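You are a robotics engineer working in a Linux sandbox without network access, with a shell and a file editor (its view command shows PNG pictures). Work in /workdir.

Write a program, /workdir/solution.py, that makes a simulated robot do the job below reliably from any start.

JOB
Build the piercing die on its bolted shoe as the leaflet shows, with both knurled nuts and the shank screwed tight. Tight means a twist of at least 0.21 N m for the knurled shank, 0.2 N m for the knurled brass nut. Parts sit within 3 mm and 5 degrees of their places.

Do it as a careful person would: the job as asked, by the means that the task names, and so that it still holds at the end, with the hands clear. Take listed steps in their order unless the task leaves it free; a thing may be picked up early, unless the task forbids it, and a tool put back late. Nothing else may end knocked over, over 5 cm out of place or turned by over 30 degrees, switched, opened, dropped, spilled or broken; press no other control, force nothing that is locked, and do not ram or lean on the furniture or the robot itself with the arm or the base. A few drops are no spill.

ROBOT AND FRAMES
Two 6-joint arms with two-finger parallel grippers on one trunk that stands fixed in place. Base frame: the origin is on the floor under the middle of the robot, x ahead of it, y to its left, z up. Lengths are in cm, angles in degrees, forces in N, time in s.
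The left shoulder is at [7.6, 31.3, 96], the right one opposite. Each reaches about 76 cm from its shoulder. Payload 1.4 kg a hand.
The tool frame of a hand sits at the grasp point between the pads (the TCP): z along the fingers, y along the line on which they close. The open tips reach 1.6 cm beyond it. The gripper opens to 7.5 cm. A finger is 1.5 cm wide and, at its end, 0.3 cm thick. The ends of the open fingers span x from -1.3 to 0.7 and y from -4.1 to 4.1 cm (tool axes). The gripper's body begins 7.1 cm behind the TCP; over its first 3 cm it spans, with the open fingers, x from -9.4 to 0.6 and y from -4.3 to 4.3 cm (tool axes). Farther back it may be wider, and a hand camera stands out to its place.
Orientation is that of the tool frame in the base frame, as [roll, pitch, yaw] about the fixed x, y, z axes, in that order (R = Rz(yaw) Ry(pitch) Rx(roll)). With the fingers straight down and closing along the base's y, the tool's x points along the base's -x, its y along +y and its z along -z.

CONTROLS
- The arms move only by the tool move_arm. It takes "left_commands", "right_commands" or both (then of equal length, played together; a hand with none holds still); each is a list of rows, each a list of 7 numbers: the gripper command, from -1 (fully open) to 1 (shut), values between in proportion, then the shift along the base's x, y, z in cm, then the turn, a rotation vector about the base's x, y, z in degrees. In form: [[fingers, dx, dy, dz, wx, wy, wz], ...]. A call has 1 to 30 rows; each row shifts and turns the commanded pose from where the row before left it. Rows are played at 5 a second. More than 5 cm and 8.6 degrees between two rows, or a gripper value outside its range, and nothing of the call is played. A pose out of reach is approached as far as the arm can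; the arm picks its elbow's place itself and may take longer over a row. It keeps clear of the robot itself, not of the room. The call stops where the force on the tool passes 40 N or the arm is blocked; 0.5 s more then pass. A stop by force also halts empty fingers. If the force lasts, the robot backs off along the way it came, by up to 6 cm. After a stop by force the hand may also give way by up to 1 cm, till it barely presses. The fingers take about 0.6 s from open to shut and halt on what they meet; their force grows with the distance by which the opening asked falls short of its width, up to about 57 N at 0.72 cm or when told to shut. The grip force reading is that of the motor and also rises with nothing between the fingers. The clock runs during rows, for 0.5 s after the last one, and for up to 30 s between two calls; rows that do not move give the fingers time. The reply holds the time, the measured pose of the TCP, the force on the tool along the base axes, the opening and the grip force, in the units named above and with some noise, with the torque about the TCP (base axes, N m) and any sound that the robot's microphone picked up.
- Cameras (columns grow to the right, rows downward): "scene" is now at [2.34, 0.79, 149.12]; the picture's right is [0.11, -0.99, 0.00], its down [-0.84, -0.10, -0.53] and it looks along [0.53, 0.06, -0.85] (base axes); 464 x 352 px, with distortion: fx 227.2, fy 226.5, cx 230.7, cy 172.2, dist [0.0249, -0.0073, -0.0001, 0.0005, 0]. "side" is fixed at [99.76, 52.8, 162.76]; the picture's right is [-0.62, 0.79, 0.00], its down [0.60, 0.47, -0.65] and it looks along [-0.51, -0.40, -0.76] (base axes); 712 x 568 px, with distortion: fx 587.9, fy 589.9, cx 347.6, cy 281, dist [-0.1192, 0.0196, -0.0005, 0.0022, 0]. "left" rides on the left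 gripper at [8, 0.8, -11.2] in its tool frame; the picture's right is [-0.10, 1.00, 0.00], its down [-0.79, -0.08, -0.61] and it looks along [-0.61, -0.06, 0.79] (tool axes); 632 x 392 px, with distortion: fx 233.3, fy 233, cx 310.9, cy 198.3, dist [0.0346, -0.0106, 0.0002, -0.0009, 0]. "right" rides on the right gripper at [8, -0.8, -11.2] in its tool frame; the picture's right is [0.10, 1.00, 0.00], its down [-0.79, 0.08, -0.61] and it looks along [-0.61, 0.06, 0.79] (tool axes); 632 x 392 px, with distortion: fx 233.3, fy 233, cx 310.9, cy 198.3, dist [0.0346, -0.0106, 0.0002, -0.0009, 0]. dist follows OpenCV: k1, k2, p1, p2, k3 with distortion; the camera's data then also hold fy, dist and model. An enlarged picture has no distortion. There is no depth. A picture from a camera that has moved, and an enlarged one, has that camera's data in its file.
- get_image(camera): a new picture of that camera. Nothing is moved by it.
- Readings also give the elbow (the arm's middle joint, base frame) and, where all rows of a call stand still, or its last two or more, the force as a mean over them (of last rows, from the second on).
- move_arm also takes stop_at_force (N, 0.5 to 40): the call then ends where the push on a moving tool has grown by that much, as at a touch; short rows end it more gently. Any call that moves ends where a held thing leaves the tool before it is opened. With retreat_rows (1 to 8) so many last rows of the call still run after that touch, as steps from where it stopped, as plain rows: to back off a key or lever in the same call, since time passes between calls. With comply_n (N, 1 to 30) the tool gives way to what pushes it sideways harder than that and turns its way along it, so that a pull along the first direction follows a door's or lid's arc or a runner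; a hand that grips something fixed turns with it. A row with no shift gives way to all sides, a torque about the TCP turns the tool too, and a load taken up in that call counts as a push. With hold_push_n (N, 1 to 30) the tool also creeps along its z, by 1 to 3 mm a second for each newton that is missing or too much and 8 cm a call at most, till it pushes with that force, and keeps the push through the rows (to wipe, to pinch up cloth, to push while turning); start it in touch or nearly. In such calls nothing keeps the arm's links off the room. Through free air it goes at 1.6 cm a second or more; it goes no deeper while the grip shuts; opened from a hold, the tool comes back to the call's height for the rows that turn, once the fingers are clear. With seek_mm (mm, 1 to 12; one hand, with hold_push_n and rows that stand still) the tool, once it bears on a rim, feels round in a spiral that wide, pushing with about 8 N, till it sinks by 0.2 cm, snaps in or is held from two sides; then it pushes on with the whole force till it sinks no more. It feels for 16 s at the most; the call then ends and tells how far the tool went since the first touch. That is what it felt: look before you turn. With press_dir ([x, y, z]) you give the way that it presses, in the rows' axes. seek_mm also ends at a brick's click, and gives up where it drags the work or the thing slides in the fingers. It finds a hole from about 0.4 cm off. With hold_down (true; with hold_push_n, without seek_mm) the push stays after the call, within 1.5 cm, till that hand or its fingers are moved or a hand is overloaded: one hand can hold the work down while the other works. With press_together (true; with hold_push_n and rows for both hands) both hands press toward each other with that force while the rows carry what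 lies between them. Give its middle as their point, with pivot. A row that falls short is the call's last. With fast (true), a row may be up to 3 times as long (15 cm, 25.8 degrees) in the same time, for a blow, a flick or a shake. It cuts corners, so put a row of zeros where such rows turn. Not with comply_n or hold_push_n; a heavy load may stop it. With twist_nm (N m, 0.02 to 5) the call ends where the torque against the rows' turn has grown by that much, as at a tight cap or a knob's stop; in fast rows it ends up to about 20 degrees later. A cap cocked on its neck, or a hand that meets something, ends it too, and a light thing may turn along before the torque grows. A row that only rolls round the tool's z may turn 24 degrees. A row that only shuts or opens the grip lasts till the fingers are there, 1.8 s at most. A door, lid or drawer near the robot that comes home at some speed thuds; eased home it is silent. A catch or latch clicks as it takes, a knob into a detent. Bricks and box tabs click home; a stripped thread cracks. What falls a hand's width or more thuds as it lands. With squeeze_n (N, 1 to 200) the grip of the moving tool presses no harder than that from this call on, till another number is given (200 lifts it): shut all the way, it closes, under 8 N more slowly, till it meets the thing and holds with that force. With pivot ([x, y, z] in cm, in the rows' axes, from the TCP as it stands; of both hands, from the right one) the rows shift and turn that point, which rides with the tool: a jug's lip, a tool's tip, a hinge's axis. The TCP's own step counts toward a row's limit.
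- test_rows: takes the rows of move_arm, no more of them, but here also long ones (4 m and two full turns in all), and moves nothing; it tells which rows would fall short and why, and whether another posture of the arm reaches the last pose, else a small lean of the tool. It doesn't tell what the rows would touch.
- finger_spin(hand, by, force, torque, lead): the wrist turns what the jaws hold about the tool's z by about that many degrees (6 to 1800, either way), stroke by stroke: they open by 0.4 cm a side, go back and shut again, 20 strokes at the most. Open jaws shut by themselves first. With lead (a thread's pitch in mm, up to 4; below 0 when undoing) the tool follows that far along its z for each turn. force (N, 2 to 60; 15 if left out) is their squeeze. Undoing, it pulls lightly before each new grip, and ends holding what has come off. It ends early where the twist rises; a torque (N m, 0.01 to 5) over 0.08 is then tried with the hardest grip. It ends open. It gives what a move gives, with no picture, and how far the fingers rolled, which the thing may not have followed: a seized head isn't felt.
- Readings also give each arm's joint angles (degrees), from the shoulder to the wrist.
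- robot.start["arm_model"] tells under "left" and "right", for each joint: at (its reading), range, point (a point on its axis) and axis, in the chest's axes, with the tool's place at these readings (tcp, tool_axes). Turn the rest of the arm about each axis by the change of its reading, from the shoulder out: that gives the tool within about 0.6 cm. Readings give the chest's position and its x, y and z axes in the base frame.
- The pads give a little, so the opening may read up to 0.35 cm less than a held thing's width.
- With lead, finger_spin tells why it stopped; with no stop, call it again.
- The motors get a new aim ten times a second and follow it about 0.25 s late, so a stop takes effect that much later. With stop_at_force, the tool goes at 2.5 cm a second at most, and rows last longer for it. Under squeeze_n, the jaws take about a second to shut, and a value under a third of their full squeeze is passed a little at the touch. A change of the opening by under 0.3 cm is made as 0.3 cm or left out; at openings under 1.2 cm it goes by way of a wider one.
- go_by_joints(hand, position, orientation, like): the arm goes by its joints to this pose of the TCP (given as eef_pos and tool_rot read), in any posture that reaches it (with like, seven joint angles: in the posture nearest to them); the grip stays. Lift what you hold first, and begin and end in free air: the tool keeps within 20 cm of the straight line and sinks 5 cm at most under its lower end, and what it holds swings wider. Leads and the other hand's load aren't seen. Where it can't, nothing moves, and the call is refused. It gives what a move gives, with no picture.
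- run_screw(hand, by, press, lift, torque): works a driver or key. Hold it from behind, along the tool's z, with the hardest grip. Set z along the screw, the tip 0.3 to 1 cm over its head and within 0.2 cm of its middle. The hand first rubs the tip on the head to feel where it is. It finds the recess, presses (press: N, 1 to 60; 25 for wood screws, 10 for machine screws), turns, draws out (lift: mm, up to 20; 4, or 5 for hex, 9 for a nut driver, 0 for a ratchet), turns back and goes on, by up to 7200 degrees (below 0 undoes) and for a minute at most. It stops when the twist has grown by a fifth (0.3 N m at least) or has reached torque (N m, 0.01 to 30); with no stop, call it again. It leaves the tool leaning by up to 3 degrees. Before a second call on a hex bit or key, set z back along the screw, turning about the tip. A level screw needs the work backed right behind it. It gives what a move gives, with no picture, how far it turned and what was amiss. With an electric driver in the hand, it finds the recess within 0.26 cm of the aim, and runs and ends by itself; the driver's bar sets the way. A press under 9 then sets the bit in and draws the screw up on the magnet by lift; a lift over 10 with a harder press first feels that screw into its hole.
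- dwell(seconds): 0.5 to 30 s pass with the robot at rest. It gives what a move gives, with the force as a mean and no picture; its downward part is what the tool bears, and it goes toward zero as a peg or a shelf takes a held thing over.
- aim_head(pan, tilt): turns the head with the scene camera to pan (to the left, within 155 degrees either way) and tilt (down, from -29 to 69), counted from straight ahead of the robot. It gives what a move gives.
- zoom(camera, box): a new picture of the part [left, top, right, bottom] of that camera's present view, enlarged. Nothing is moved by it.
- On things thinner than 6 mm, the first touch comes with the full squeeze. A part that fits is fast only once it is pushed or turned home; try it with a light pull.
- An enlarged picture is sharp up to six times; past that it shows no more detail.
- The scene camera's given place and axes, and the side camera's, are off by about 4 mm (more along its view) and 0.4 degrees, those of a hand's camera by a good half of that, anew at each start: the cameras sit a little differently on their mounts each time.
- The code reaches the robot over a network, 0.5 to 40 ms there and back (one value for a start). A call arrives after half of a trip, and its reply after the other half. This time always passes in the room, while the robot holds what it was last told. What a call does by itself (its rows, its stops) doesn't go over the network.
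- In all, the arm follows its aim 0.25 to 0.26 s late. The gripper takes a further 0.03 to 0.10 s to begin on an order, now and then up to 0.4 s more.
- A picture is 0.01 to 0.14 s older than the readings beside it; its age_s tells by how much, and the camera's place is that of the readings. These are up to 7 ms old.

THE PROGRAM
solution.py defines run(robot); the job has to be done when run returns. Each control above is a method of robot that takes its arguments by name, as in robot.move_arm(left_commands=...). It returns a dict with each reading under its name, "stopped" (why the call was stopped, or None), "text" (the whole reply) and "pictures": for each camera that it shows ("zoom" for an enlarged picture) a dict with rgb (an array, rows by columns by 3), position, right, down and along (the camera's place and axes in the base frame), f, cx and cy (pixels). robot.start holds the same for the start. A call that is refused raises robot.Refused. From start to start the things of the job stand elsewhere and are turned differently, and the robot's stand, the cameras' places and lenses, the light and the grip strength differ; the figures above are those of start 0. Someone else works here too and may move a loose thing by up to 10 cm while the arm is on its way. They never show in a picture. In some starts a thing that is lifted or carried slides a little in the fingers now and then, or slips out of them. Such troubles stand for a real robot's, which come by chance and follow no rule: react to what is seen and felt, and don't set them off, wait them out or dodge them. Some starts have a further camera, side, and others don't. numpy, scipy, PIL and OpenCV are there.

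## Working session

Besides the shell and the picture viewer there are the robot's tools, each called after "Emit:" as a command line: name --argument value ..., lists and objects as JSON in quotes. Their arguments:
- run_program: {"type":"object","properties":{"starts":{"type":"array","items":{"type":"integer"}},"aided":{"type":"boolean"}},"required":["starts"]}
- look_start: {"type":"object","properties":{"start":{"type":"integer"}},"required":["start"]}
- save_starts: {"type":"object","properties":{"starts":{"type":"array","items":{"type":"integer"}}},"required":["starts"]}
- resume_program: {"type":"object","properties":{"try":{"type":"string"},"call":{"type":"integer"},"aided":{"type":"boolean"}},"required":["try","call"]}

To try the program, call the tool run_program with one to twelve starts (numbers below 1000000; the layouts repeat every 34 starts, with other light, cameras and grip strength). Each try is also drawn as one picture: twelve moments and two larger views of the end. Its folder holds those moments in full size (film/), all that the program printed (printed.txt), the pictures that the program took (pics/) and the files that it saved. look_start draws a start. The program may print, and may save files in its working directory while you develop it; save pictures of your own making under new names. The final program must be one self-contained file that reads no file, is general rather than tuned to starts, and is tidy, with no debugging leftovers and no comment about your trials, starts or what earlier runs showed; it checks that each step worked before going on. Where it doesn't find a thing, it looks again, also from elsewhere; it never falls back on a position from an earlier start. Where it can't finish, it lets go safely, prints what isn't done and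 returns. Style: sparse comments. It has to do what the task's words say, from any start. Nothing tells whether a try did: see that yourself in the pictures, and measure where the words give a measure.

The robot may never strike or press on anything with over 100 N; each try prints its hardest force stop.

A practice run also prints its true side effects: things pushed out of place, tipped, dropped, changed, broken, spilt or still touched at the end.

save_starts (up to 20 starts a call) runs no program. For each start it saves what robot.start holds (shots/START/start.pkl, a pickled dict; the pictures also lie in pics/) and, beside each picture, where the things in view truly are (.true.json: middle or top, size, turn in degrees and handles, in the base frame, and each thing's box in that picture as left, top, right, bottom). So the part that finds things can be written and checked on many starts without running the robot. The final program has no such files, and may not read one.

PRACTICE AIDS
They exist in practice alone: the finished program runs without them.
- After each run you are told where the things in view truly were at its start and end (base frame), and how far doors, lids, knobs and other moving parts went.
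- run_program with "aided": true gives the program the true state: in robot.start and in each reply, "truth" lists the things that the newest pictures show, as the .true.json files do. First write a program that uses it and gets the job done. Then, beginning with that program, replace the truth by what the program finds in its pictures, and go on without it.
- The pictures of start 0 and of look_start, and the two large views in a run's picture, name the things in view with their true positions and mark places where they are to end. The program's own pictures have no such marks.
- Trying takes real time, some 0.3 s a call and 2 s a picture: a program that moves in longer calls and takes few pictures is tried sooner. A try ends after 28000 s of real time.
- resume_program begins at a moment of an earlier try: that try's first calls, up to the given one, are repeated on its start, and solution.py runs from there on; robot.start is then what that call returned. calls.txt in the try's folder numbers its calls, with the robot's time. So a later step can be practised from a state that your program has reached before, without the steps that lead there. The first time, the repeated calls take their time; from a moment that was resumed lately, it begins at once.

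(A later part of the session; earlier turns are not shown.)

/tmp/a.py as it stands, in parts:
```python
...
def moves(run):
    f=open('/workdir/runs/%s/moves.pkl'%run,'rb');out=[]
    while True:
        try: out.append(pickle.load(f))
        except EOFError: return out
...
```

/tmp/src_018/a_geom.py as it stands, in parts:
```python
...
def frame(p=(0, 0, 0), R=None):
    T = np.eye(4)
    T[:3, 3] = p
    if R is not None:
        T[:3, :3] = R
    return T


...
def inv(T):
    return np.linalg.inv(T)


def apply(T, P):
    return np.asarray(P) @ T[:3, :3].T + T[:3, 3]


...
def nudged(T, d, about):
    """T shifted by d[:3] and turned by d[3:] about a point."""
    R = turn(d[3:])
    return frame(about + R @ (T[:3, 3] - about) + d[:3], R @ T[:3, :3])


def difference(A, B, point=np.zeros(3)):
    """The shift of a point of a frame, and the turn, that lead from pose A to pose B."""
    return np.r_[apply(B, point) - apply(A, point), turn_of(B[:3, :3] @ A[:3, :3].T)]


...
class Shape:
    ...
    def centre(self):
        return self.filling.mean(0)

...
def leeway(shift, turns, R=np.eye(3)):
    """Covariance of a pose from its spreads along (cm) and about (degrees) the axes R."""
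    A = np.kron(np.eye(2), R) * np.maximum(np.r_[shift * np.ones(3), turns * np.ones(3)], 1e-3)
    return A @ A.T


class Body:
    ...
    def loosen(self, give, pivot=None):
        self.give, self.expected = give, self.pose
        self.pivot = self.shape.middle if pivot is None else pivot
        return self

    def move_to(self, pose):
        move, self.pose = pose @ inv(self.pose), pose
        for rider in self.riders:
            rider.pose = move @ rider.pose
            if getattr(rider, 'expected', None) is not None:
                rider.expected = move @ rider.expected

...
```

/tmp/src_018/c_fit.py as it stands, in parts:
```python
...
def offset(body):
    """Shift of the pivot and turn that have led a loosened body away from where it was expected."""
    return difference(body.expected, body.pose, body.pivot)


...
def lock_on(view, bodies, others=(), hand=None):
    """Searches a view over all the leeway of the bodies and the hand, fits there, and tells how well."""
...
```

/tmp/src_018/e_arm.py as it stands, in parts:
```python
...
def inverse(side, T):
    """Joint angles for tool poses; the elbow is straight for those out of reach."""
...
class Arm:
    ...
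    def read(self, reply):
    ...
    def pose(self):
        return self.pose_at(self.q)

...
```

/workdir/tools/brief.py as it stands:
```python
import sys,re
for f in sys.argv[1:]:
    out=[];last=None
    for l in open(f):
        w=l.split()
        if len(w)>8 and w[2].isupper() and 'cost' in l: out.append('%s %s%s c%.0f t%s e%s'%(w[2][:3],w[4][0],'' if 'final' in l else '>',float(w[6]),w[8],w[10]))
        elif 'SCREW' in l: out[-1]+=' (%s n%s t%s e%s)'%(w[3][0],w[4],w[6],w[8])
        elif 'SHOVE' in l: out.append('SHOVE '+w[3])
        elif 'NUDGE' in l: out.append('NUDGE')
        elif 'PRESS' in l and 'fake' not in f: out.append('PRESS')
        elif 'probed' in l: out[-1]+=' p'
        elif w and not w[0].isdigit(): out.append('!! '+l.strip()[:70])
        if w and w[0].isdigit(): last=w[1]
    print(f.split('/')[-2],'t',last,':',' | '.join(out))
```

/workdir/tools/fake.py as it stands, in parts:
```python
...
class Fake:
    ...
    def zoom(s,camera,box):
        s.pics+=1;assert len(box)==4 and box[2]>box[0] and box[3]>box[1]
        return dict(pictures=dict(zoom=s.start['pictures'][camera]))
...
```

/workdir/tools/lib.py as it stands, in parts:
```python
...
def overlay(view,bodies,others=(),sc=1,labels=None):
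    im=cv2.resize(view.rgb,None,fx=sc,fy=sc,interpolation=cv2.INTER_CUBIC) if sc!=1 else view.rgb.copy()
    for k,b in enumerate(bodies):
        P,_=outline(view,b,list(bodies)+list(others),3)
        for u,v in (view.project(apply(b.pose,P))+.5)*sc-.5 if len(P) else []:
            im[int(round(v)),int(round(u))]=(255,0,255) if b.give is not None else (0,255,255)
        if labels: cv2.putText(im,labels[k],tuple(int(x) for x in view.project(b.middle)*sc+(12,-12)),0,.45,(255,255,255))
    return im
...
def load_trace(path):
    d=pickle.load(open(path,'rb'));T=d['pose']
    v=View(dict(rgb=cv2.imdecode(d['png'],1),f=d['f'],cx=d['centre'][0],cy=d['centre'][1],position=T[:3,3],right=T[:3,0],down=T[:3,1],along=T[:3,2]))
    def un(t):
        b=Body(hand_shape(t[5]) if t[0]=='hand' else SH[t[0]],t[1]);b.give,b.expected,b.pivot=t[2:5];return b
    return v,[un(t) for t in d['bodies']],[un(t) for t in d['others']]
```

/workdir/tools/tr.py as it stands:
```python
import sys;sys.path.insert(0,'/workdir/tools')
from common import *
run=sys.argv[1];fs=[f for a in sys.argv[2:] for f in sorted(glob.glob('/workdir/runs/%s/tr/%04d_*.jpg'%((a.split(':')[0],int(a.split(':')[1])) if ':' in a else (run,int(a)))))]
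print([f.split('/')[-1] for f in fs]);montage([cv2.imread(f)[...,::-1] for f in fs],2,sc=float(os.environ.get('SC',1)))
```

```bash
cd /workdir; grep -v "   move" runs/018_start13/log.txt | grep -B12 -A8 "not recognised" | cut -c1-190; grep -v "   move" runs/018_start11/log.txt | grep -B9 -A10 "fingers missed" | cut -c1-190; for f in runs/018_start1[0-3]/log.txt; do python3 tools/brief.py $f | fold -w 200; done
```

```text
609 822   dipped [-0.16  0.02 -0.78  0.74 -0.1   1.66]
610 824   lowered [-0.08  0.15  0.1   0.35  0.64  0.1 ] 
612 826   check punch 0.69 [ 0.02  0.    0.02 -0.16  0.39 -0.  ] hand [-0.19 -0.06 -0.05  0.18 -0.08 -0.02]
612 826 checkpoint {'move_arm': (416, 2598), 'zoom': (194, 233), 'aim_head': (1, 2), 'get_image': (1, 1)} cpu 117
612 826 checkpoint {'move_arm': (416, 2598), 'zoom': (194, 233), 'aim_head': (1, 2), 'get_image': (1, 1)} cpu 117
612 826 PUNCH 1.6 left cost 8.4 tilt 45 elbow 79/61 [57.37  6.2  74.6 ] [0.01 0.   1.  ] final
615 838   look punch 0.84 body [ 0.08  0.29 -0.    0.73  0.42 -0.  ] hand [-0.05 -0.16  0.25 -0.19 -0.12  0.01]
617 839   look punch 0.80 body [ 0.01  0.    0.01  0.09  0.29 -0.  ] hand [-0.12 -0.02 -0.07 -0.02 -0.03 -0.01]
621 843   before grip [ 0.07  0.01 -0.07  0.06 -0.18 -0.16]
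622 844   gripped 1.14 55.9 [ 0.08  0.01 -0.08  0.06 -0.18 -0.16]
626 850   poor lock 0.11
626 850   poor lock 0.28
Trying again: the assembly was not recognised
626 850 TROUBLE 
630 858   set down [-0.11  0.03  0.38  0.07  0.39 -0.01]
651 867 survey for []
651 867 PUNCH 1.6 right cost 2.3 tilt 0 elbow 85/70 [31.38  0.72 74.  ] [-0.  0.  1.] final
653 874   look punch 0.83 body [ 0.16  0.16 -0.    0.58 -0.18  0.  ] hand [-0.06 -0.06  0.   -0.07  0.03  0.  ]
655 876   look punch 0.81 body [-0.01  0.    0.   -0.04  0.02  0.  ] hand [ 0.09 -0.03 -0.07 -0.   -0.02 -0.  ]
657 878   before grip [ 0.04 -0.05 -0.07 -0.28  0.06 -0.  ]
658 879   gripped 1.15 55.9 [ 0.09 -0.09 -0.03 -0.28 -0.04 -0.05]
158 184   lowered [-0.02 -0.05  0.01 -0.04 -0.1   0.34] 
160 186   check spacer 0.82 [ 0.03 -0.06  0.07 -0.    0.03 -0.  ] hand [ 0.11  0.03  0.01  0.09 -0.1  -0.01]
160 186 checkpoint {'move_arm': (91, 517), 'zoom': (65, 77), 'aim_head': (2, 6), 'get_image': (2, 2)} cpu 23
160 186 checkpoint {'move_arm': (91, 517), 'zoom': (65, 77), 'aim_head': (2, 6), 'get_image': (2, 2)} cpu 23
160 186 SPACER 4 left cost 2.7 tilt 20 elbow 47/114 [55.61 54.48 74.  ] [0. 0. 1.] final
162 190   look spacer 0.92 body [ 0.5   0.25  0.    0.02 -0.02 -0.  ] hand [-0.18 -0.07 -0.26 -0.1   0.13  0.  ]
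164 191   look spacer 0.87 body [-0.02  0.01 -0.02  0.02  0.04  0.  ] hand [ 0.18 -0.07  0.18 -0.11 -0.06 -0.  ]
166 194   before grip [ 0.14  0.06  0.05  0.09 -0.1  -0.12]
167 195   gripped 0.0 30.0 [ 0.34  0.15  0.32  0.28 -0.57 -0.1 ]
Trying again: the fingers missed the spacer
168 197 TROUBLE 
181 202 survey for ['spacer']
181 202   found spacer 0.80 [51.43 51.39 74.  ] [0. 0. 1.]
181 202 SPACER 4 left cost 6.6 tilt 10 elbow 53/101 [51.43 51.39 74.  ] [0. 0. 1.] final
183 207   look spacer 0.61 body [0.28 0.27 0.   0.   0.   0.  ] hand [-0.11 -0.1  -0.07 -0.03  0.01  0.  ]
183 207   look spacer 0.52 body [-0. -0.  0.  0.  0.  0.] hand [ 0.    0.01 -0.06 -0.01 -0.01 -0.  ]
183 207   look spacer 0.36 body [-0.02  0.23 -0.   -0.01 -0.    1.68] hand [ 0.08 -0.8   0.15 -0.12  0.01  0.01]
183 207   look spacer 0.27 body [ 0.   -0.   -0.    0.    0.   -0.12] hand [-0.02  0.01  0.11  0.   -0.02  0.  ]
183 207   look spacer 0.36 body [-0.01  0.21 -0.   -0.   -0.   -1.51] hand [ 0.07 -0.75  0.13 -0.13  0.02  0.08]
183 207   look spacer 0.38 body [ 0.01 -0.01 -0.    0.    0.01  0.16] hand [-0.04  0.03  0.01 -0.   -0.03 -0.  ]
018_start10 t 1019 : BLO l c0 t0 e130/86 | BUT l c0 t0 e56/87 | BUT l c0 t0 e57/92 | PIN l c1 t-10 e48/67 | SPA l c1 t5 e135/76 | SPA l c1 t5 e123/92 | STR l c0 t0 e66/92 | NUT l c1 t-10 e55/76 (l n57
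 t15 e76) | NUT l c1 t15 e50/97 (l n57 t15 e88) | PIL l c0 t0 e88/68 | PIL l c0 t0 e68/76 p p | SPR r c2 t-15 e60/59 | SPR l c3 t-20 e50/93 | BUS l c5 t35 e54/104 | BUS l c7 t45 e50/113 | HOL l c0 t0 
e55/74 | PUN l c2 t0 e84/75 | PUN l c2 t-5 e65/89 | DIS r> c4 t0 e55/86 | DIS l c0 t0 e104/72 | SHA r c8 t60 e66/68 p p (l n57 t15 e76) | NUDGE | NUDGE | !! The die is built, with both nuts and the sh
ank tight.
018_start11 t 1027 : BLO l c0 t0 e67/100 | BUT l c0 t0 e53/94 | !! Trying again: the button is not where it was | BUT l c0 t0 e67/94 | BUT l c1 t-5 e50/104 | PIN l c0 t0 e76/85 | SPA l c0 t0 e104/96 |
 SPA l c3 t20 e47/114 | !! Trying again: the fingers missed the spacer | SPA l c7 t10 e53/101 | STR l c0 t0 e141/97 | NUT l c0 t0 e97/81 (l n57 t15 e93) | NUT r> c4 t-10 e54/52 | NUT l c0 t0 e53/85 (l
 n57 t15 e97) | PIL l c1 t20 e49/103 p | PIL l c3 t30 e54/122 | SPR l c0 t0 e128/92 | SPR l c5 t40 e50/113 | BUS l c1 t5 e73/91 | BUS l c2 t5 e49/92 | HOL l c1 t3 e84/76 | PUN l c1 t-5 e64/93 | NUDGE 
| PUN l c2 t-10 e56/92 | DIS r> c6 t30 e58/95 | DIS l c0 t0 e55/79 | SHA l c8 t60 e73/149 p (l n57 t15 e89) | NUDGE | NUDGE | !! The die is built, with both nuts and the shank tight.
018_start12 t 1086 : BLO l c1 t20 e127/63 | BUT l c3 t25 e141/61 p p | BUT l c5 t25 e52/74 | PIN l c2 t-15 e108/58 | SPA r c0 t0 e63/69 | SPA l c1 t-5 e143/65 | STR l c2 t25 e129/62 p | NUT r c0 t0 e9
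8/66 (r n57 t15 e77) | NUT r c0 t0 e101/67 (r n57 t15 e56) | PIL l c4 t35 e86/63 | PIL l c0 t0 e68/64 | SPR r c0 t0 e104/77 | SPR r c3 t30 e48/86 | BUS r c1 t0 e53/69 | BUS r c2 t-10 e117/59 | HOL r c
0 t0 e132/70 | PUN l c9 t30 e69/63 | PUN l c5 t30 e102/71 | DIS r c0 t-5 e52/70 | SHA r> c10 t-95 e53/117 | SHA r c6 t-45 e139/66 p p (r n57 t15 e61) | NUDGE | NUDGE | NUDGE | !! The die is built, wit
h both nuts and the shank tight.
018_start13 t 1138 : BLO r c0 t0 e98/87 | BUT r c1 t0 e53/81 | BUT l> c4 t0 e106/86 | BUT r c0 t0 e90/92 p | PIN r c0 t0 e76/74 | SPA r c0 t0 e58/79 | SPA r c3 t25 e50/104 | STR l> c4 t0 e60/88 | STR 
r c0 t0 e88/83 | NUT r c0 t0 e116/76 (r n57 t15 e90) | NUT r c0 t0 e119/64 (r n57 t15 e79) | PIL r c6 t45 e49/136 | PIL l c2 t25 e69/62 | SPR r c0 t0 e118/86 | SPR r c8 t50 e53/123 | BUS r c1 t0 e53/7
7 | BUS r c2 t-15 e47/87 | HOL r c0 t0 e118/68 p p | PUN r c6 t40 e51/102 | PUN l c8 t45 e79/61 | !! Trying again: the assembly was not recognised | PUN r c2 t0 e85/70 | DIS r c0 t0 e51/68 | SHA r c7 
t-45 e55/82 p (r n57 t15 e79) | NUDGE | NUDGE | !! The die is built, with both nuts and the shank tight.
```

```bash
cd /workdir; ls runs/018_start13/tr | grep "^062[2-9]"; ls runs/018_start11/tr | grep "^01[68][2-9].*jpg"; SC=1 python3 tools/tr.py 018_start13 626 018_start11:164 018_start11:183 >/dev/null;  grep -v "   move" runs/018_start11/log.txt | grep -A22 "found spacer 0.80" | cut -c1-150 | tail -14
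```

```text
0626_poor.jpg
0626_poor.pkl
0626_poor_.jpg
0626_poor_.pkl
0162_look.jpg
0164_look.jpg
0183_look.jpg
0183_look_.jpg
0183_look__.jpg
0183_look___.jpg
0183_look____.jpg
0183_look_____.jpg
0183_look______.jpg
0185_look.jpg
0185_look_.jpg
0185_look__.jpg
0185_look___.jpg
0185_look____.jpg
0185_look_____.jpg
0185_look______.jpg
185 210   look spacer 0.62 body [ 0.    0.    0.    0.    0.01 -0.  ] hand [-0.04 -0.02 -0.03 -0.01 -0.04  0.  ]
185 210   look spacer 0.00 body [0. 0. 0. 0. 0. 0.] hand [0. 0. 0. 0. 0. 0.]
185 210   look spacer 0.01 body [ 0.  0.  0.  0. -0. -0.] hand [ 0.  0.  0.  0.  0. -0.]
185 210   look spacer 0.58 body [-0.   -0.    0.    0.    0.01  0.  ] hand [ 0.01  0.   -0.02 -0.01 -0.04 -0.  ]
185 210   look spacer 0.62 body [ 0.   -0.01 -0.    0.    0.02  1.61] hand [-0.01  0.03  0.02 -0.01 -0.09 -0.04]
185 210   look spacer 0.57 body [ 0.    0.01 -0.    0.    0.01 -0.65] hand [-0.02 -0.03  0.06  0.01 -0.07  0.02]
185 210   look spacer 0.31 body [ 0.04  0.05 -0.    0.    0.    0.95] hand [-0.1  -0.12  0.   -0.    0.01 -0.02]
189 214   before grip [ 0.01 -0.02  0.05  0.02 -0.1  -0.03]
190 216   gripped 2.01 54.9 [ 0.09  0.05  0.12  0.18 -0.22 -0.01]
194 222   seat look 0.69 0.70 0.86 held [ 0.    0.    0.    0.14  0.15 -0.  ] hand [-0.04  0.01  0.15  0.04 -0.26  0.06]
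197 224   seat look 0.68 0.70 0.86 held [-0.   -0.   -0.   -0.07 -0.01 -0.  ] hand [-0.04  0.03 -0.03  0.17 -0.06 -0.09]
197 224   hover [-0.13  0.1  -0.07  0.1   0.58 -0.28] 2.4
200 227   steered [-0.04 -0.02 -0.   -0.1  -0.12 -3.94] 0.9
201 229   dipped [-0.21  0.03 -0.78 -0.17  1.   -3.86]
```

View /workdir/pics/m.png

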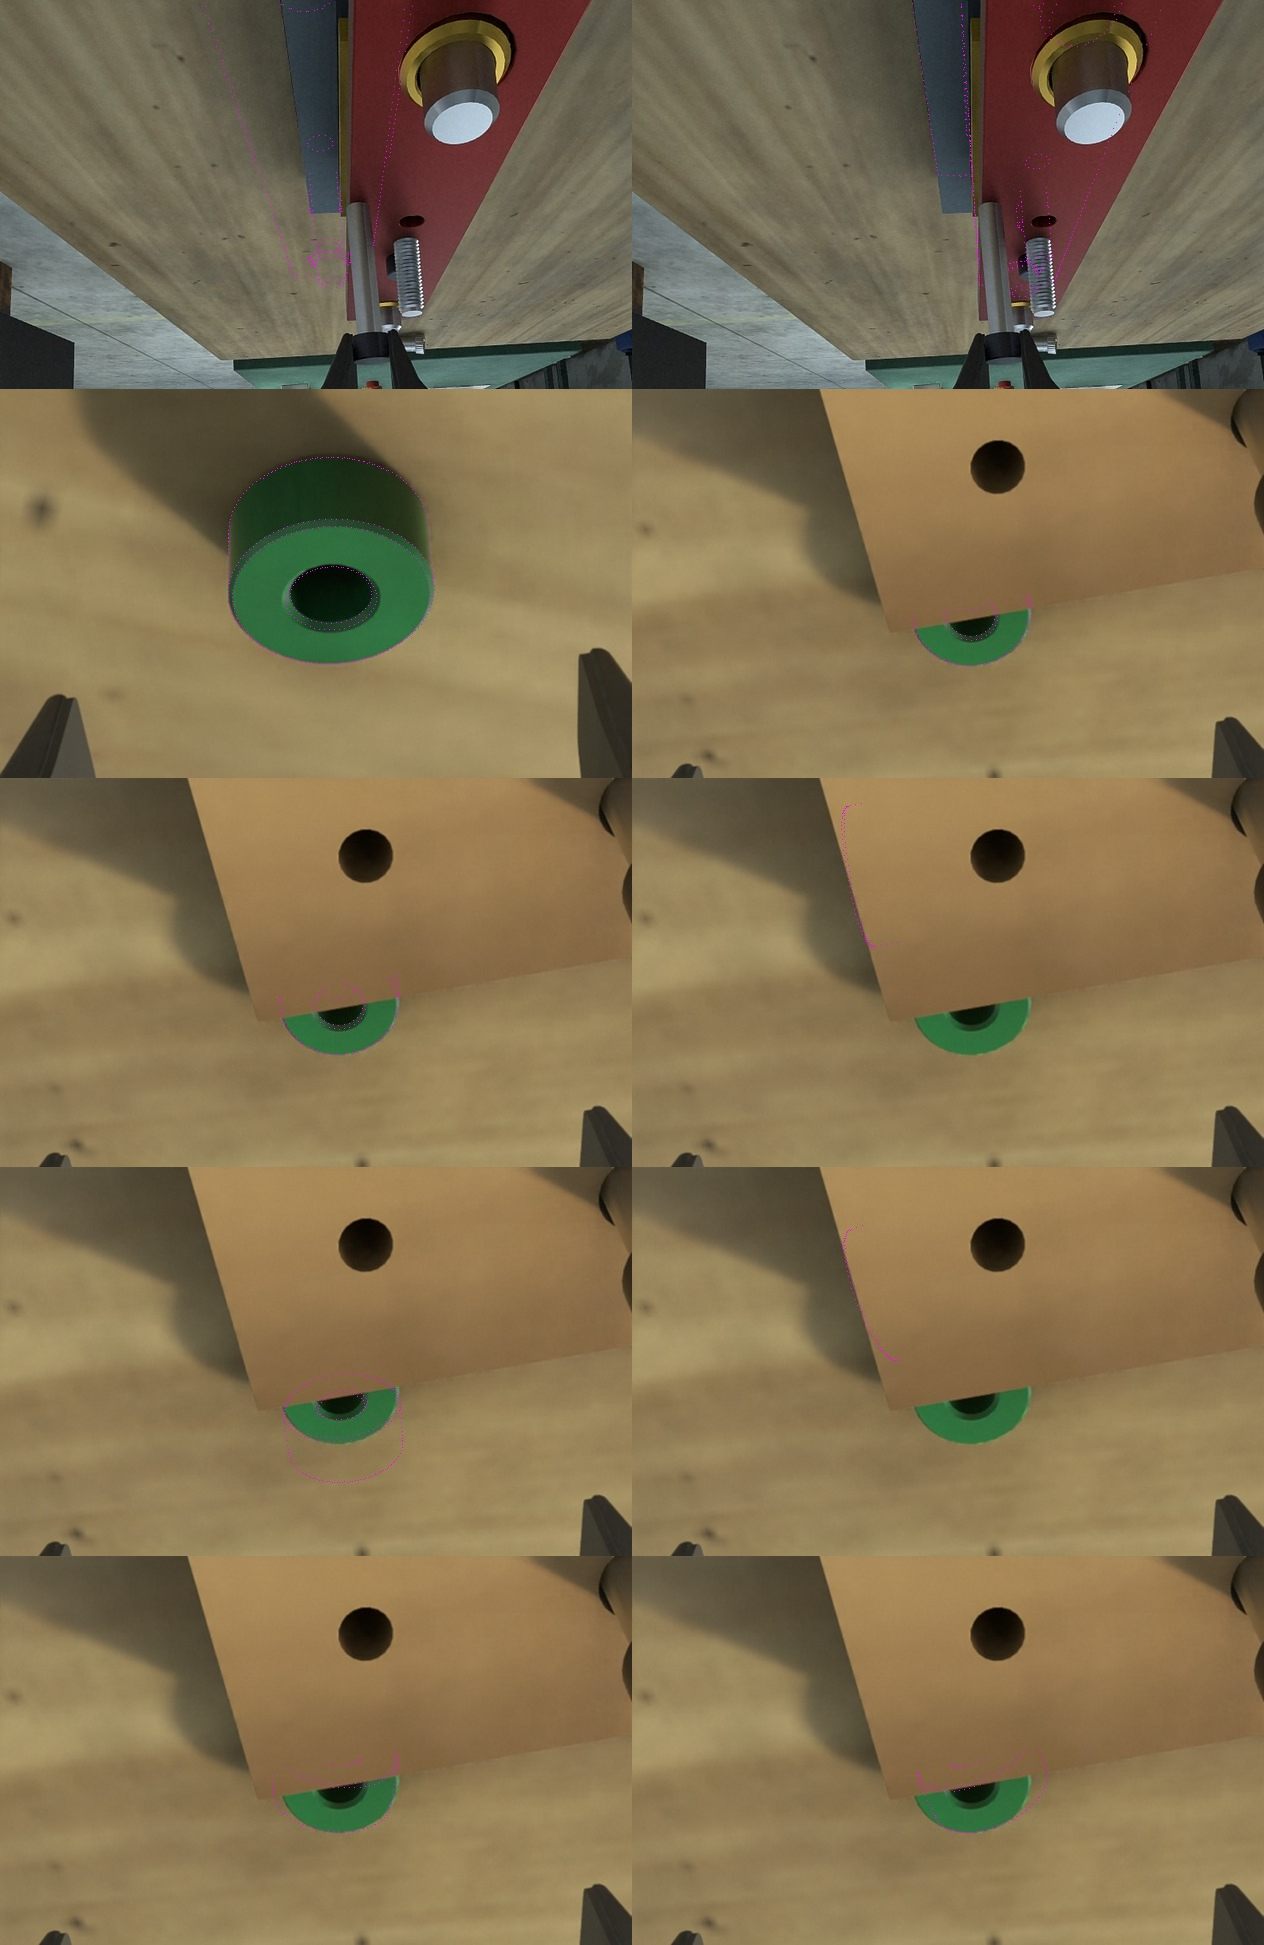

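```bash
cd /workdir; cat > /tmp/p1.py <<'EOF'
exec(open('/workdir/tools/lib.py').read())
np.set_printoptions(precision=2,suppress=True,linewidth=200)
v,bodies,others=load_trace('/workdir/runs/018_start13/tr/0626_poor.pkl')
hand,held=others
print('offset',offset(hand),'sd',np.sqrt(np.diag(hand.give)))
hand.riders=[v,held];hand.move_to(hand.expected)
print('tcp',hand.pose[:3,3],'held',held.position,held.axis,'shoe',bodies[0].position)
for b in bodies: print(b.name,b.position,offset(b) if b.give is not None else '')
im=overlay(v,bodies+[held],[hand]);Image.fromarray(im).save('/workdir/pics/m.png')
EOF
sed -i '1a from PIL import Image' /tmp/p1.py; python3 /tmp/p1.py; grep -n "^62[2-6] " runs/018_start13/log.txt | cut -c1-220;  grep "left\|hand" runs/018_start13/log.txt | grep -n "bearings" | cut -c1-150
```

```text
offset [ 0.77 -0.11  0.37 -0.28 -0.56  0.15] sd [0.41 0.37 0.36 0.53 0.62 0.58]
tcp [ 44.88 -12.93  91.55] held [ 44.93 -13.74  85.7 ] [0.01 0.02 1.  ] shoe [ 44.7  -15.25  74.  ]
shoe [ 44.7  -15.25  74.  ] 
block [ 44.7  -15.25  76.39] [ 0.  0.  0.  0. -0.  0.]
button [ 44.7  -16.85  76.39] [ 0.  0.  0.  0.  0. -0.]
button [ 44.7  -13.65  76.39] [ 0.  0.  0. -0.  0.  0.]
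pin [ 44.7  -15.25  76.79] [ 0.  0.  0. -0.  0. -0.]
spacer [ 44.7  -19.25  77.99] [ 0.  0.  0. -0. -0. -0.]
spacer [ 44.69 -11.25  77.99] [ 0.  0.  0. -0. -0. -0.]
stripper [ 44.7  -15.25  78.99] [ 0.  0.  0.  0. -0. -0.]
nut [ 44.7  -19.25  79.79] [ 0.  0.  0. -0.  0. -0.]
nut [ 44.69 -11.25  79.79] [ 0.  0.  0. -0. -0.  0.]
pillar [ 44.68 -23.74  74.38] [-0.    0.   -0.   -0.   -0.01  0.  ]
pillar [44.63 -6.75 74.42] [-0.   -0.    0.    0.01 -0.01 -0.  ]
spring [ 44.7  -23.75  76.39] [ 0.  0.  0. -0. -0. -0.]
spring [44.69 -6.75 76.39] [ 0.  0.  0. -0. -0. -0.]
bush [ 44.68 -23.74  81.57] [ 0.01 -0.    0.    0.    0.   -0.  ]
bush [44.64 -6.74 81.61] [ 0.  0.  0.  0. -0.  0.]
holder [ 44.66 -15.24  82.39] [-0.04  0.   -0.    0.02  0.    0.13]
punch [ 44.65 -16.84  79.29] [-0.01  0.   -0.   -0.   -0.01 -0.  ]
806:622 844   gripped 1.14 55.9 [ 0.08  0.01 -0.08  0.06 -0.18 -0.16]
807:623 845       move [ 0 -1 -1  1  0  0] lag [ 0.03 -1.05  0.36 -0.31  0.02  0.02] bias [-0.19 -0.48  0.31  0.25  0.07  0.07] play [0.15 0.62 0.41 0.5  0.4  0.38] e 75 shift [ 0.04  0.25 -0.05 -0.14 -0.36 -0.1 ] 
808:624 850       move [-1 -1  1 -1 -1 -1] lag [-0.15  0.1  -0.09  0.86 -0.01 -0.06] bias [ 0.06 -0.21  0.06 -0.15 -0.02  0.02] play [0.15 0.63 0.41 0.49 0.4  0.38] e 50 shift [ 0.04  0.24 -0.06 -0.25 -0.41 -0.08] 
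809:626 850   poor lock 0.11
810:626 850   poor lock 0.28
812:626 850 TROUBLE 
1:25 20 bearings left 0.43 [ 0.14 -1.35  1.13 -1.42 -1.19  1.07] [1.53 1.66 1.59 1.96 2.41 2.12]
2:27 22 bearings left 0.46 [-1.92  0.44 -1.06  1.26  2.37  1.93] [1.59 1.55 1.45 2.24 2.1  2.17]
```

View /workdir/pics/m.png

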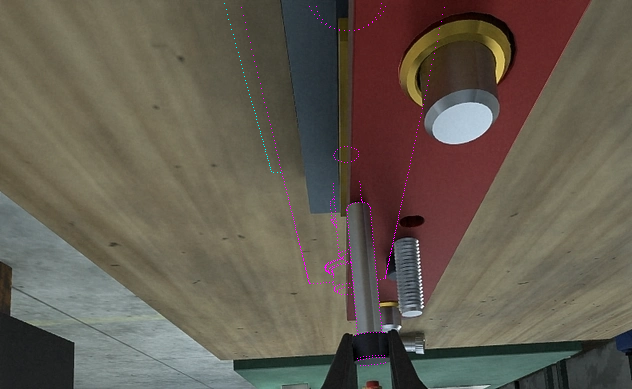

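```bash
cd /workdir; grep -v "   move" runs/018_start13/log.txt | awk '/ (left|right) cost/ {arm=($0 ~ / left cost/)?"l":"r"} /bearings/ {print} arm=="l" && /look|check|cost|gripped|poor/ && !/checkpoint/ {print}' | cut -c1-170; SC=1 python3 tools/tr.py 018_start13 25 018_start13:27 >/dev/null
```

```text
25 20 bearings left 0.43 [ 0.14 -1.35  1.13 -1.42 -1.19  1.07] [1.53 1.66 1.59 1.96 2.41 2.12]
27 22 bearings left 0.46 [-1.92  0.44 -1.06  1.26  2.37  1.93] [1.59 1.55 1.45 2.24 2.1  2.17]
30 34 bearings right 0.79 [-0.17 -0.05  0.05  0.02 -0.42  0.32] [1.45 1.54 1.18 1.77 2.51 2.16]
32 36 bearings right 0.76 [ 0.11 -0.21 -0.04 -0.27 -0.51  0.15] [0.31 0.31 0.31 0.56 0.58 0.43]
34 39 bearings right 0.79 [-0.12 -0.1  -0.01 -0.16 -0.06  0.09] [0.31 0.3  0.3  0.45 0.51 0.41]
75 85 BUTTON 1.6 left cost 4.0 tilt 0 elbow 106/86 [38.9  24.95 74.  ] [0. 0. 1.] [32. -1. 74.]
78 94   look button 0.76 body [ 0.13  0.06  0.   -0.02  0.02 -0.  ] hand [ 0.03 -0.16  0.21  0.83 -1.24 -0.27]
80 96   look button 0.70 body [ 0.01 -0.    0.   -0.03  0.03 -0.  ] hand [-0.12  0.07 -0.08  0.27 -0.58 -0.03]
83 100   gripped 1.47 56.2 [-0.14  0.14 -0.03  0.44  0.16  0.19]
198 219 STRIPPER 0 left cost 3.5 tilt 0 elbow 60/88 [50.41 34.99 74.  ] [-0.  0.  1.] [32.  0. 74.]
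201 229   look stripper 0.92 body [ 0.25  0.07  0.    0.01  0.05 -3.84] hand [-0.21  0.07 -0.21 -0.01 -0.9   0.46]
203 230   look stripper 0.83 body [ 0.   -0.01  0.    0.01  0.05  0.01] hand [-0.07  0.17 -0.04  0.   -0.45  0.2 ]
209 236   gripped 4.54 55.3 [-0.01  0.03  0.11  0.15 -1.09 -0.06]
417 587 PILLAR 8.5 left cost 1.8 tilt 25 elbow 69/62 [55.17 15.49 74.6 ] [0.   0.01 1.  ] final
420 597   look pillar 0.85 body [-0.04  0.59 -0.    1.25  1.4  -0.  ] hand [-0.13 -0.46  0.46 -0.56 -0.59  0.18]
422 598   look pillar 0.85 body [ 0.   -0.02  0.   -0.27  1.02  0.  ] hand [-0.04  0.21 -0.06  0.14 -0.15 -0.01]
426 602   gripped 1.5 55.8 [-0.06  0.02 -0.03 -0.07 -0.33 -0.05]
430 606   seat look 0.96 0.98 0.85 held [ 0.01 -0.02  0.03  0.6   1.2   0.  ] hand [-0.82 -1.04 -0.15 -1.72 -2.16  3.79]
433 609   seat look 0.93 0.94 0.86 held [ 0.01 -0.01 -0.    0.04  0.04  0.  ] hand [-0.02  0.07 -0.01  0.12 -0.2   0.03]
441 617   check pillar 0.90 [ 0.02  0.03  0.   -0.06  0.21  0.  ] hand [-0.04 -0.05  0.04 -0.08 -0.21  0.18]
612 826 PUNCH 1.6 left cost 8.4 tilt 45 elbow 79/61 [57.37  6.2  74.6 ] [0.01 0.   1.  ] final
615 838   look punch 0.84 body [ 0.08  0.29 -0.    0.73  0.42 -0.  ] hand [-0.05 -0.16  0.25 -0.19 -0.12  0.01]
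617 839   look punch 0.80 body [ 0.01  0.    0.01  0.09  0.29 -0.  ] hand [-0.12 -0.02 -0.07 -0.02 -0.03 -0.01]
622 844   gripped 1.14 55.9 [ 0.08  0.01 -0.08  0.06 -0.18 -0.16]
626 850   poor lock 0.11
626 850   poor lock 0.28
```

View /workdir/pics/m.png

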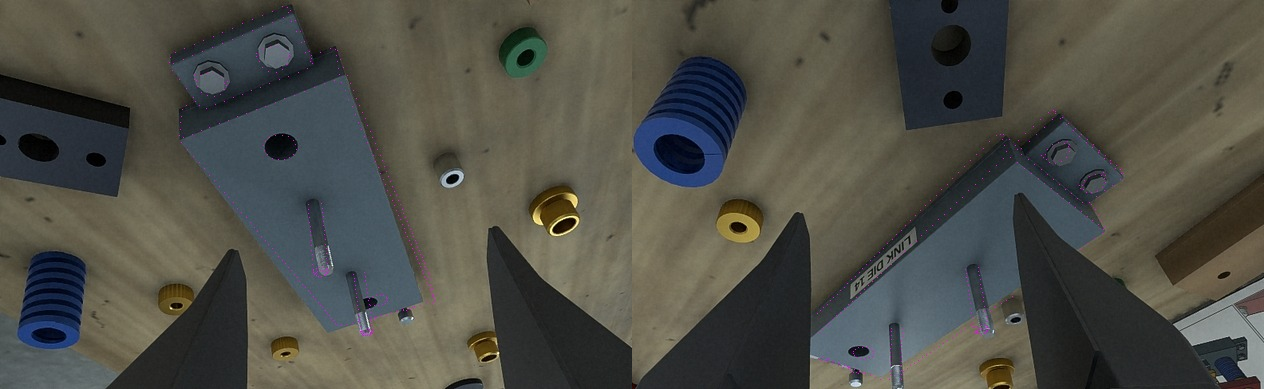

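```bash
cd /workdir; cat > /tmp/p2.py <<'EOF'
exec(open('/workdir/tools/lib.py').read())
np.set_printoptions(precision=2,suppress=True,linewidth=200)
for n in ('0025_bearings','0027_bearings','0626_poor'):
    v,bodies,others=load_trace('/workdir/runs/018_start13/tr/%s.pkl'%n)
    hand=others[0];hand.riders=[v]+others[1:];hand.move_to(hand.expected);E=hand.expected
    for b in bodies: b.give=None
    print(n,'q',inverse(1,E))
    rng=np.random.default_rng(1);res=[]
    for k in range(14):
        hand.move_to(nudged(E,rng.normal(size=6)*np.r_[[1.]*3,[2.]*3]*(k>0),E[:3,3]));hand.loosen(leeway(1.2,2),np.zeros(3))
        s=lock_on(v,bodies,others,hand);res.append((round(s,2),k,difference(E,hand.pose),inverse(1,hand.pose)-inverse(1,E)))
    for r in sorted(res,key=lambda r:-r[0])[:4]: print('   ',*r)
EOF
time python3 /tmp/p2.py
```

```text
0025_bearings q [-33.86  63.29  30.6   76.89 -18.69 -70.06]
    0.6 1 [-0.57 -1.26  1.22 -1.12 -3.49  3.83] [-2.02 -7.71 12.45 -9.99  2.26  5.78]
    0.47 9 [-0.25 -1.32  1.29 -1.27 -2.67  1.74] [-1.59 -4.37  5.88 -5.47  1.12  3.34]
    0.44 2 [-0.07 -2.06  0.57  0.61 -0.88  2.33] [ -2.3    7.92 -16.84   7.15   1.81   4.59]
    0.44 6 [-0.45 -1.99  1.04  0.73 -3.05  1.5 ] [-2.91 -0.75 -0.72 -1.8   3.15  4.08]
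0027_bearings q [-49.12  54.32  51.57  65.27  -0.21  -0.06]
    0.79 4 [-2.96  0.06 -1.98  0.98 -2.75  4.34] [ -3.48  -6.17  15.78 -10.37   3.98   7.28]
    0.78 1 [-2.89  0.07 -1.77  1.1  -1.96  4.29] [-3.2  -5.55 14.19 -8.85  3.36  7.06]
    0.76 6 [-2.97  0.07 -2.06  0.93 -3.02  4.29] [ -3.55  -6.37  16.32 -10.9    4.17   7.27]
    0.69 2 [-2.68  0.14 -1.66  1.06 -0.73  3.84] [-2.6  -4.59 12.2  -7.16  2.2   6.18]
0626_poor q [-42.09  46.92  61.07  34.4  -28.24 -32.3 ]
    0.82 12 [-2.25  1.2  -1.82  1.3   0.14  0.5 ] [-1.06 -5.28 12.79 -6.9   1.63  0.81]
    0.74 8 [-2.21  1.18 -1.86  0.56  0.22  0.33] [-0.84 -5.44 13.49 -7.91  0.93  0.87]
    0.61 1 [-2.25  1.33 -1.63 -0.56  0.32  0.76] [-0.53 -6.51 15.37 -9.75  0.3   1.59]
    0.53 4 [-2.3  -3.36 -1.78  0.71 -0.08  0.42] [-4.69  2.39 -0.19 -3.58  3.61  4.09]
real	0m22.484s
user	0m22.597s
sys	0m0.055s
```

```bash
cd /workdir; head -3 runs/018_start13/log.txt; cat > /tmp/p3.py <<'EOF'
exec(open('/workdir/tools/lib.py').read())
import json
np.set_printoptions(precision=2,suppress=True,linewidth=200)
h=open('/workdir/runs/018_start13/moves.pkl','rb');R=[]
while True:
    try: R.append(pickle.load(h))
    except EOFError: break
for name,kw,r in R:
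    if name=='move_arm' and 'left_commands' in kw and (15<r['t']<26 or 604<r['t']<608 or 846<r['t']<856):
        T=frame(r['left_eef_pos'],Rotation.from_euler('xyz',r['left_tool_rot'],degrees=True).as_matrix())
        print(r['t'],T[:3,3],inverse(1,T),r['left_joint angles'],'eye',apply(T,(8,.8,-11.2)),r['left_ft_force'])
for f in sorted(glob.glob('/workdir/runs/018_start13/pics/*zoom.json')):
    n=int(f.split('/')[-1].split('_')[0])
    if 24<=n<=28 or 624<=n<=628: d=json.load(open(f));print(n,np.array(d['position']),d.get('age_s'))
for n in ('0025_bearings','0027_bearings','0626_poor'):
    v,bodies,others=load_trace('/workdir/runs/018_start13/tr/%s.pkl'%n)
    hand=others[0];print(n,'expected',hand.expected[:3,3],Rotation.from_matrix(hand.expected[:3,:3]).as_euler('xyz',degrees=True))
EOF
python3 /tmp/p3.py; grep -h "bearings" runs/01[5-8]_start*/log.txt | awk '{print}' | grep "1\.[2-9][0-9 ]* .* 2\.[0-9]* *\]$" | cut -c1-75
```

```text
1 3       move [ 1 -1  1 -1 -1  1] lag [ 0.25  1.    0.15 -0.32 -0.1  -0.43] bias [-0.09 -0.47 -0.13  0.21 -0.01  0.16] play [0.28 1.04 0.42 0.46 0.5  0.41] e 100 shift [ 0.04 -0.07  0.06 -0.11 -0.12 -0.09] 
2 3 mount [  8.38   0.59 -11.52]
3 6       move [-1 -1  1  1 -1  1] lag [-0.06  0.32 -0.11  0.22  0.64  0.13] bias [-0.06 -0.11 -0.02 -0.08 -0.34 -0.  ] play [0.28 1.12 0.42 0.45 0.48 0.42] e 100 shift [-0.01  0.01 -0.01  0.23 -0.11  0.01] 
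19.6 [49.04 -0.74 87.76] [-34.01  63.31  30.61  76.89 -18.69 -70.11] [34.0, 63.3, 0.0, 30.6, 76.9, 71.3, -70.1] eye [52.49 10.17 95.45] [5.6, -4.6, 1.8]
22.3 [37.38 -6.34 86.08] [-49.09  54.29  51.54  65.27  -0.3   -0.01] [49.1, 54.3, 0.0, 51.5, 65.3, 89.7, -0.1] eye [31.72  1.51 95.9 ] [-0.8, 2.8, -2.0]
606.4 [44.56 -6.08 88.2 ] [-42.35  50.3   55.33  51.56  -4.    -6.13] [42.4, 50.2, 0.0, 55.5, 51.5, 86.0, -6.1] eye [37.67  3.49 95.34] [5.4, -4.1, 1.2]
850.1 [ 45.93 -11.77  90.28] [-39.75  53.48  50.44  44.71 -32.26 -38.07] [39.7, 53.5, 0.0, 50.4, 44.7, 57.7, -38.1] eye [46.35  1.78 92.81] [-6.2, 5.8, -2.3]
855.8 [33.12  1.72 82.69] [-32.57  35.81  98.53  48.46 -47.29 -89.84] [32.6, 35.8, 0.0, 98.5, 48.5, 42.7, -89.9] eye [41.2  12.77 84.37] [1.5, -0.8, 2.8]
24 [  2.46  -0.01 149.2 ] 0.037
27 [52.55 10.15 95.45] 0.04
626 [ 40.35 -20.64 100.69] 0.034
628 [ 51.85 -10.12  87.4 ] 0.055
0025_bearings expected [49.12 -0.63 87.79] [177.38  20.61  74.09]
0027_bearings expected [37.37 -6.32 86.04] [-179.8     8.84  130.82]
0626_poor expected [ 44.88 -12.93  91.55] [179.23  45.74  95.5 ]
25 21 bearings left 0.80 [1.06 0.63 0.02 2.52 0.6  1.54] [1.49 1.63 1.38 1.
32 37 bearings right 0.74 [ 1.32  0.15  0.06 -1.4  -1.21  3.33] [1.49 1.63 
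25 22 bearings left 0.83 [ 0.71 -0.15  0.1  -0.74 -1.29 -0.18] [1.47 1.68 1
32 38 bearings right 0.81 [ 0.66  0.09  0.03  0.76 -0.32  0.94] [1.47 1.67 
25 22 bearings left 0.85 [-0.38  0.9  -0.41  1.36  0.84  0.48] [1.54 1.66 1
30 36 bearings right 0.78 [-0.23  0.62 -0.18  1.51  0.71  0.81] [1.46 1.54 
25 21 bearings left 0.86 [-0.01  0.88 -0.05  0.34  0.43 -0.85] [1.44 1.59 1
32 37 bearings right 0.82 [-0.44  1.33  0.12 -0.43 -2.75 -1.69] [1.51 1.63 
25 21 bearings left 0.87 [ 0.26  0.03 -0.11 -1.13 -0.47  1.58] [1.4  1.63 1
32 37 bearings right 0.79 [ 0.01 -0.73 -0.41 -0.41  2.86 -3.66] [1.56 1.55 
25 21 bearings left 0.79 [ 0.52  0.52 -0.07  2.27 -0.08 -3.81] [1.5  1.63 1
32 38 bearings right 0.83 [-0.22  0.35 -0.06  1.03 -0.93 -4.24] [1.43 1.6  
25 23 bearings left 0.83 [-0.31 -0.29 -0.15  0.35  2.04  1.09] [1.44 1.59 1
32 39 bearings right 0.75 [-0.8  -0.43 -0.04  0.61 -0.85 -1.11] [1.5  1.63 
25 21 bearings left 0.89 [-0.39  1.34 -0.39 -0.79  1.58 -3.36] [1.45 1.74 1
32 38 bearings right 0.83 [-0.42  0.64 -0.02 -0.16  1.13  0.95] [1.43 1.72 
25 21 bearings left 0.90 [ 1.02  0.39 -0.15  1.56  0.4  -1.18] [1.51 1.64 1
32 38 bearings right 0.79 [ 0.64  0.12 -0.26  0.99  0.26 -1.29] [1.43 1.6  
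25 22 bearings left 0.90 [-0.24  1.77 -0.19  4.53  1.68  0.72] [1.51 1.64 1
32 38 bearings right 0.83 [-0.49 -0.33 -0.12 -0.56  0.42 -3.86] [1.44 1.59 
19 20 bearings left 0.81 [-0.02  0.93  0.03  0.34  0.89  2.84] [1.49 1.62 1
26 37 bearings right 0.82 [ 0.41  0.06 -0.13 -1.1   0.82 -0.39] [1.44 1.6  
18 20 bearings left 0.86 [-0.28  1.21  0.18  2.    0.94  0.09] [1.44 1.59 1
25 36 bearings right 0.89 [-0.98  1.13 -0.03  2.27 -0.69 -1.49] [1.51 1.62 
25 20 bearings left 0.78 [ 0.2  -1.4   0.06 -0.37 -1.46 -0.85] [1.44 1.55 1
32 36 bearings right 0.69 [ 0.06 -1.64 -0.51 -2.75  0.93  1.25] [1.54 1.66 
18 19 bearings left 0.83 [-0.31 -0.21  0.18  0.83  1.01 -2.03] [1.49 1.48 1
25 35 bearings right 0.84 [-0.07 -1.42 -0.88 -2.95  1.98  1.99] [1.67 1.55 
25 20 bearings left 0.88 [-0.19 -0.89 -0.12 -1.55  0.41 -2.76] [1.51 1.63 1
32 37 bearings right 0.77 [-0.12 -0.9  -0.07 -0.72  1.17  0.85] [1.44 1.59 
25 20 bearings left 0.43 [ 0.14 -1.35  1.13 -1.42 -1.19  1.07] [1.53 1.66 1
27 22 bearings left 0.46 [-1.92  0.44 -1.06  1.26  2.37  1.93] [1.59 1.55 1
30 34 bearings right 0.79 [-0.17 -0.05  0.05  0.02 -0.42  0.32] [1.45 1.54 
```

```bash
cd /workdir; cat > /tmp/p4.py <<'EOF'
exec(open('/workdir/tools/lib.py').read())
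import json
from PIL import Image
np.set_printoptions(precision=2,suppress=True,linewidth=200)
run=sys.argv[1]
# reading of the camera from the zoom's own data
for f in sorted(glob.glob('/workdir/runs/%s/tr/*.pkl'%run)):
    n=int(f.split('/')[-1][:4]);tag=f.split('/')[-1][5:-4]
    if tag not in('bearings','look','seat','check','poor') or not any(a<=n<=b for a,b in ((25,27),(78,80),(201,203),(420,441),(615,626))): continue
    v,bodies,others=load_trace(f)
    hand=[o for o in others if o.name=='hand'][0]
    js=[j for j in glob.glob('/workdir/runs/%s/pics/*zoom.json'%run) if abs(int(j.split('/')[-1].split('_')[0])-n)<=3]
    ds=[json.load(open(j)) for j in js]
    d=min(ds,key=lambda d:abs(d['f']-v.f)+abs(d['cx']-v.centre[0]))
    C=frame(d['position'],np.c_[d['right'],d['down'],d['along']])
    mount=inv(hand.pose)@v.pose
    print(n,tag,'f %.0f/%.0f'%(d['f'],v.f),'cam err',difference(C,v.pose),'tcp',hand.pose[:3,3],'q',inverse(1,hand.pose).round())
EOF
python3 /tmp/p4.py 018_start13; cat >> /tmp/p2.py <<'EOF'
    from PIL import Image
    d=sorted(res,key=lambda r:-r[0])[0][2];hand.move_to(nudged(E,d,E[:3,3]));Image.fromarray(overlay(v,bodies,others)).save('/tmp/o_%s.png'%n)
im=[Image.open('/tmp/o_%s.png'%n) for n in ('0025_bearings','0027_bearings','0626_poor')]
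o=Image.new('RGB',(1264,784));[o.paste(i,(632*(k%2),392*(k//2))) for k,i in enumerate(im)];o.save('/workdir/pics/m.png')
EOF
python3 /tmp/p2.py >/dev/null
```

```text
25 bearings f 505/505 cam err [-0.33 -0.45  1.1  -1.43 -1.31  1.29] tcp [49.27 -1.98 88.92] q [-35.  65.  24.  79. -19. -68.]
27 bearings f 427/427 cam err [-2.27  0.23 -0.38  1.32  2.21  1.89] tcp [35.45 -5.88 84.98] q [-50.  53.  57.  64.  -1.   3.]
78 look f 1391/977 cam err [-12.95  50.28  -2.49  -1.06  -0.6  -83.62] tcp [38.57 24.59 79.45] q [ -8.  34. 105.  41.  -0.   7.]
80 look f 1391/1393 cam err [-12.79  50.64  -4.07   0.08  -0.28 -82.4 ] tcp [38.83 25.33 77.93] q [ -7.  36. 106.  38.   1.   8.]
201 look f 643/441 cam err [  5.92  58.35  -3.39  -0.27  -1.53 -32.37] tcp [50.84 34.8  78.49] q [  4.  58.  63.  58.  -1. -25.]
203 look f 643/552 cam err [  6.01  59.16  -4.06   0.22  -0.15 -36.02] tcp [50.45 35.31 77.61] q [  4.  59.  64.  57.   0. -29.]
420 look f 574/547 cam err [ -10.94   33.4     5.49   15.01   -1.44 -146.83] tcp [54.88 14.83 89.51] q [-18.  42.  68.  45.   8.  17.]
422 look f 579/650 cam err [ -10.88   34.92    3.56   12.99    2.68 -147.02] tcp [54.76 16.46 87.1 ] q [-17.  44.  69.  44.   8.  15.]
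430 seat f 574/559 cam err [-18.87  19.69   4.61 -17.98   8.8  166.72] tcp [43.23 -7.82 89.02] q [-46.  44.  66.  41.   1.   1.]
433 seat f 576/598 cam err [-16.75  21.41   2.7  -16.71   7.59 162.96] tcp [44.8  -6.26 87.08] q [-43.  46.  67.  39.  -2.  -5.]
441 check f 502/441 cam err [ -9.11   1.81   5.01   8.23  21.9  -91.43] tcp [44.3  -6.19 87.19] q [-43.  48.  63.  45.  -2.  -4.]
615 look f 339/633 cam err [  1.89  27.66 -13.33  23.04 -43.2  -52.63] tcp [56.24  6.16 83.98] q [-30.  44.  85.  10.  20.  22.]
617 look f 339/832 cam err [  2.15  27.88 -15.42  23.98 -42.49 -52.83] tcp [56.5   6.5  81.84] q [-30.  46.  85.   8.  21.  22.]
626 poor f 363/464 cam err [   4.33   21.69   -6.81  -14.7   -61.41 -129.67] tcp [ 45.65 -13.04  91.92] q [-42.  48.  58.  36. -28. -33.]
```

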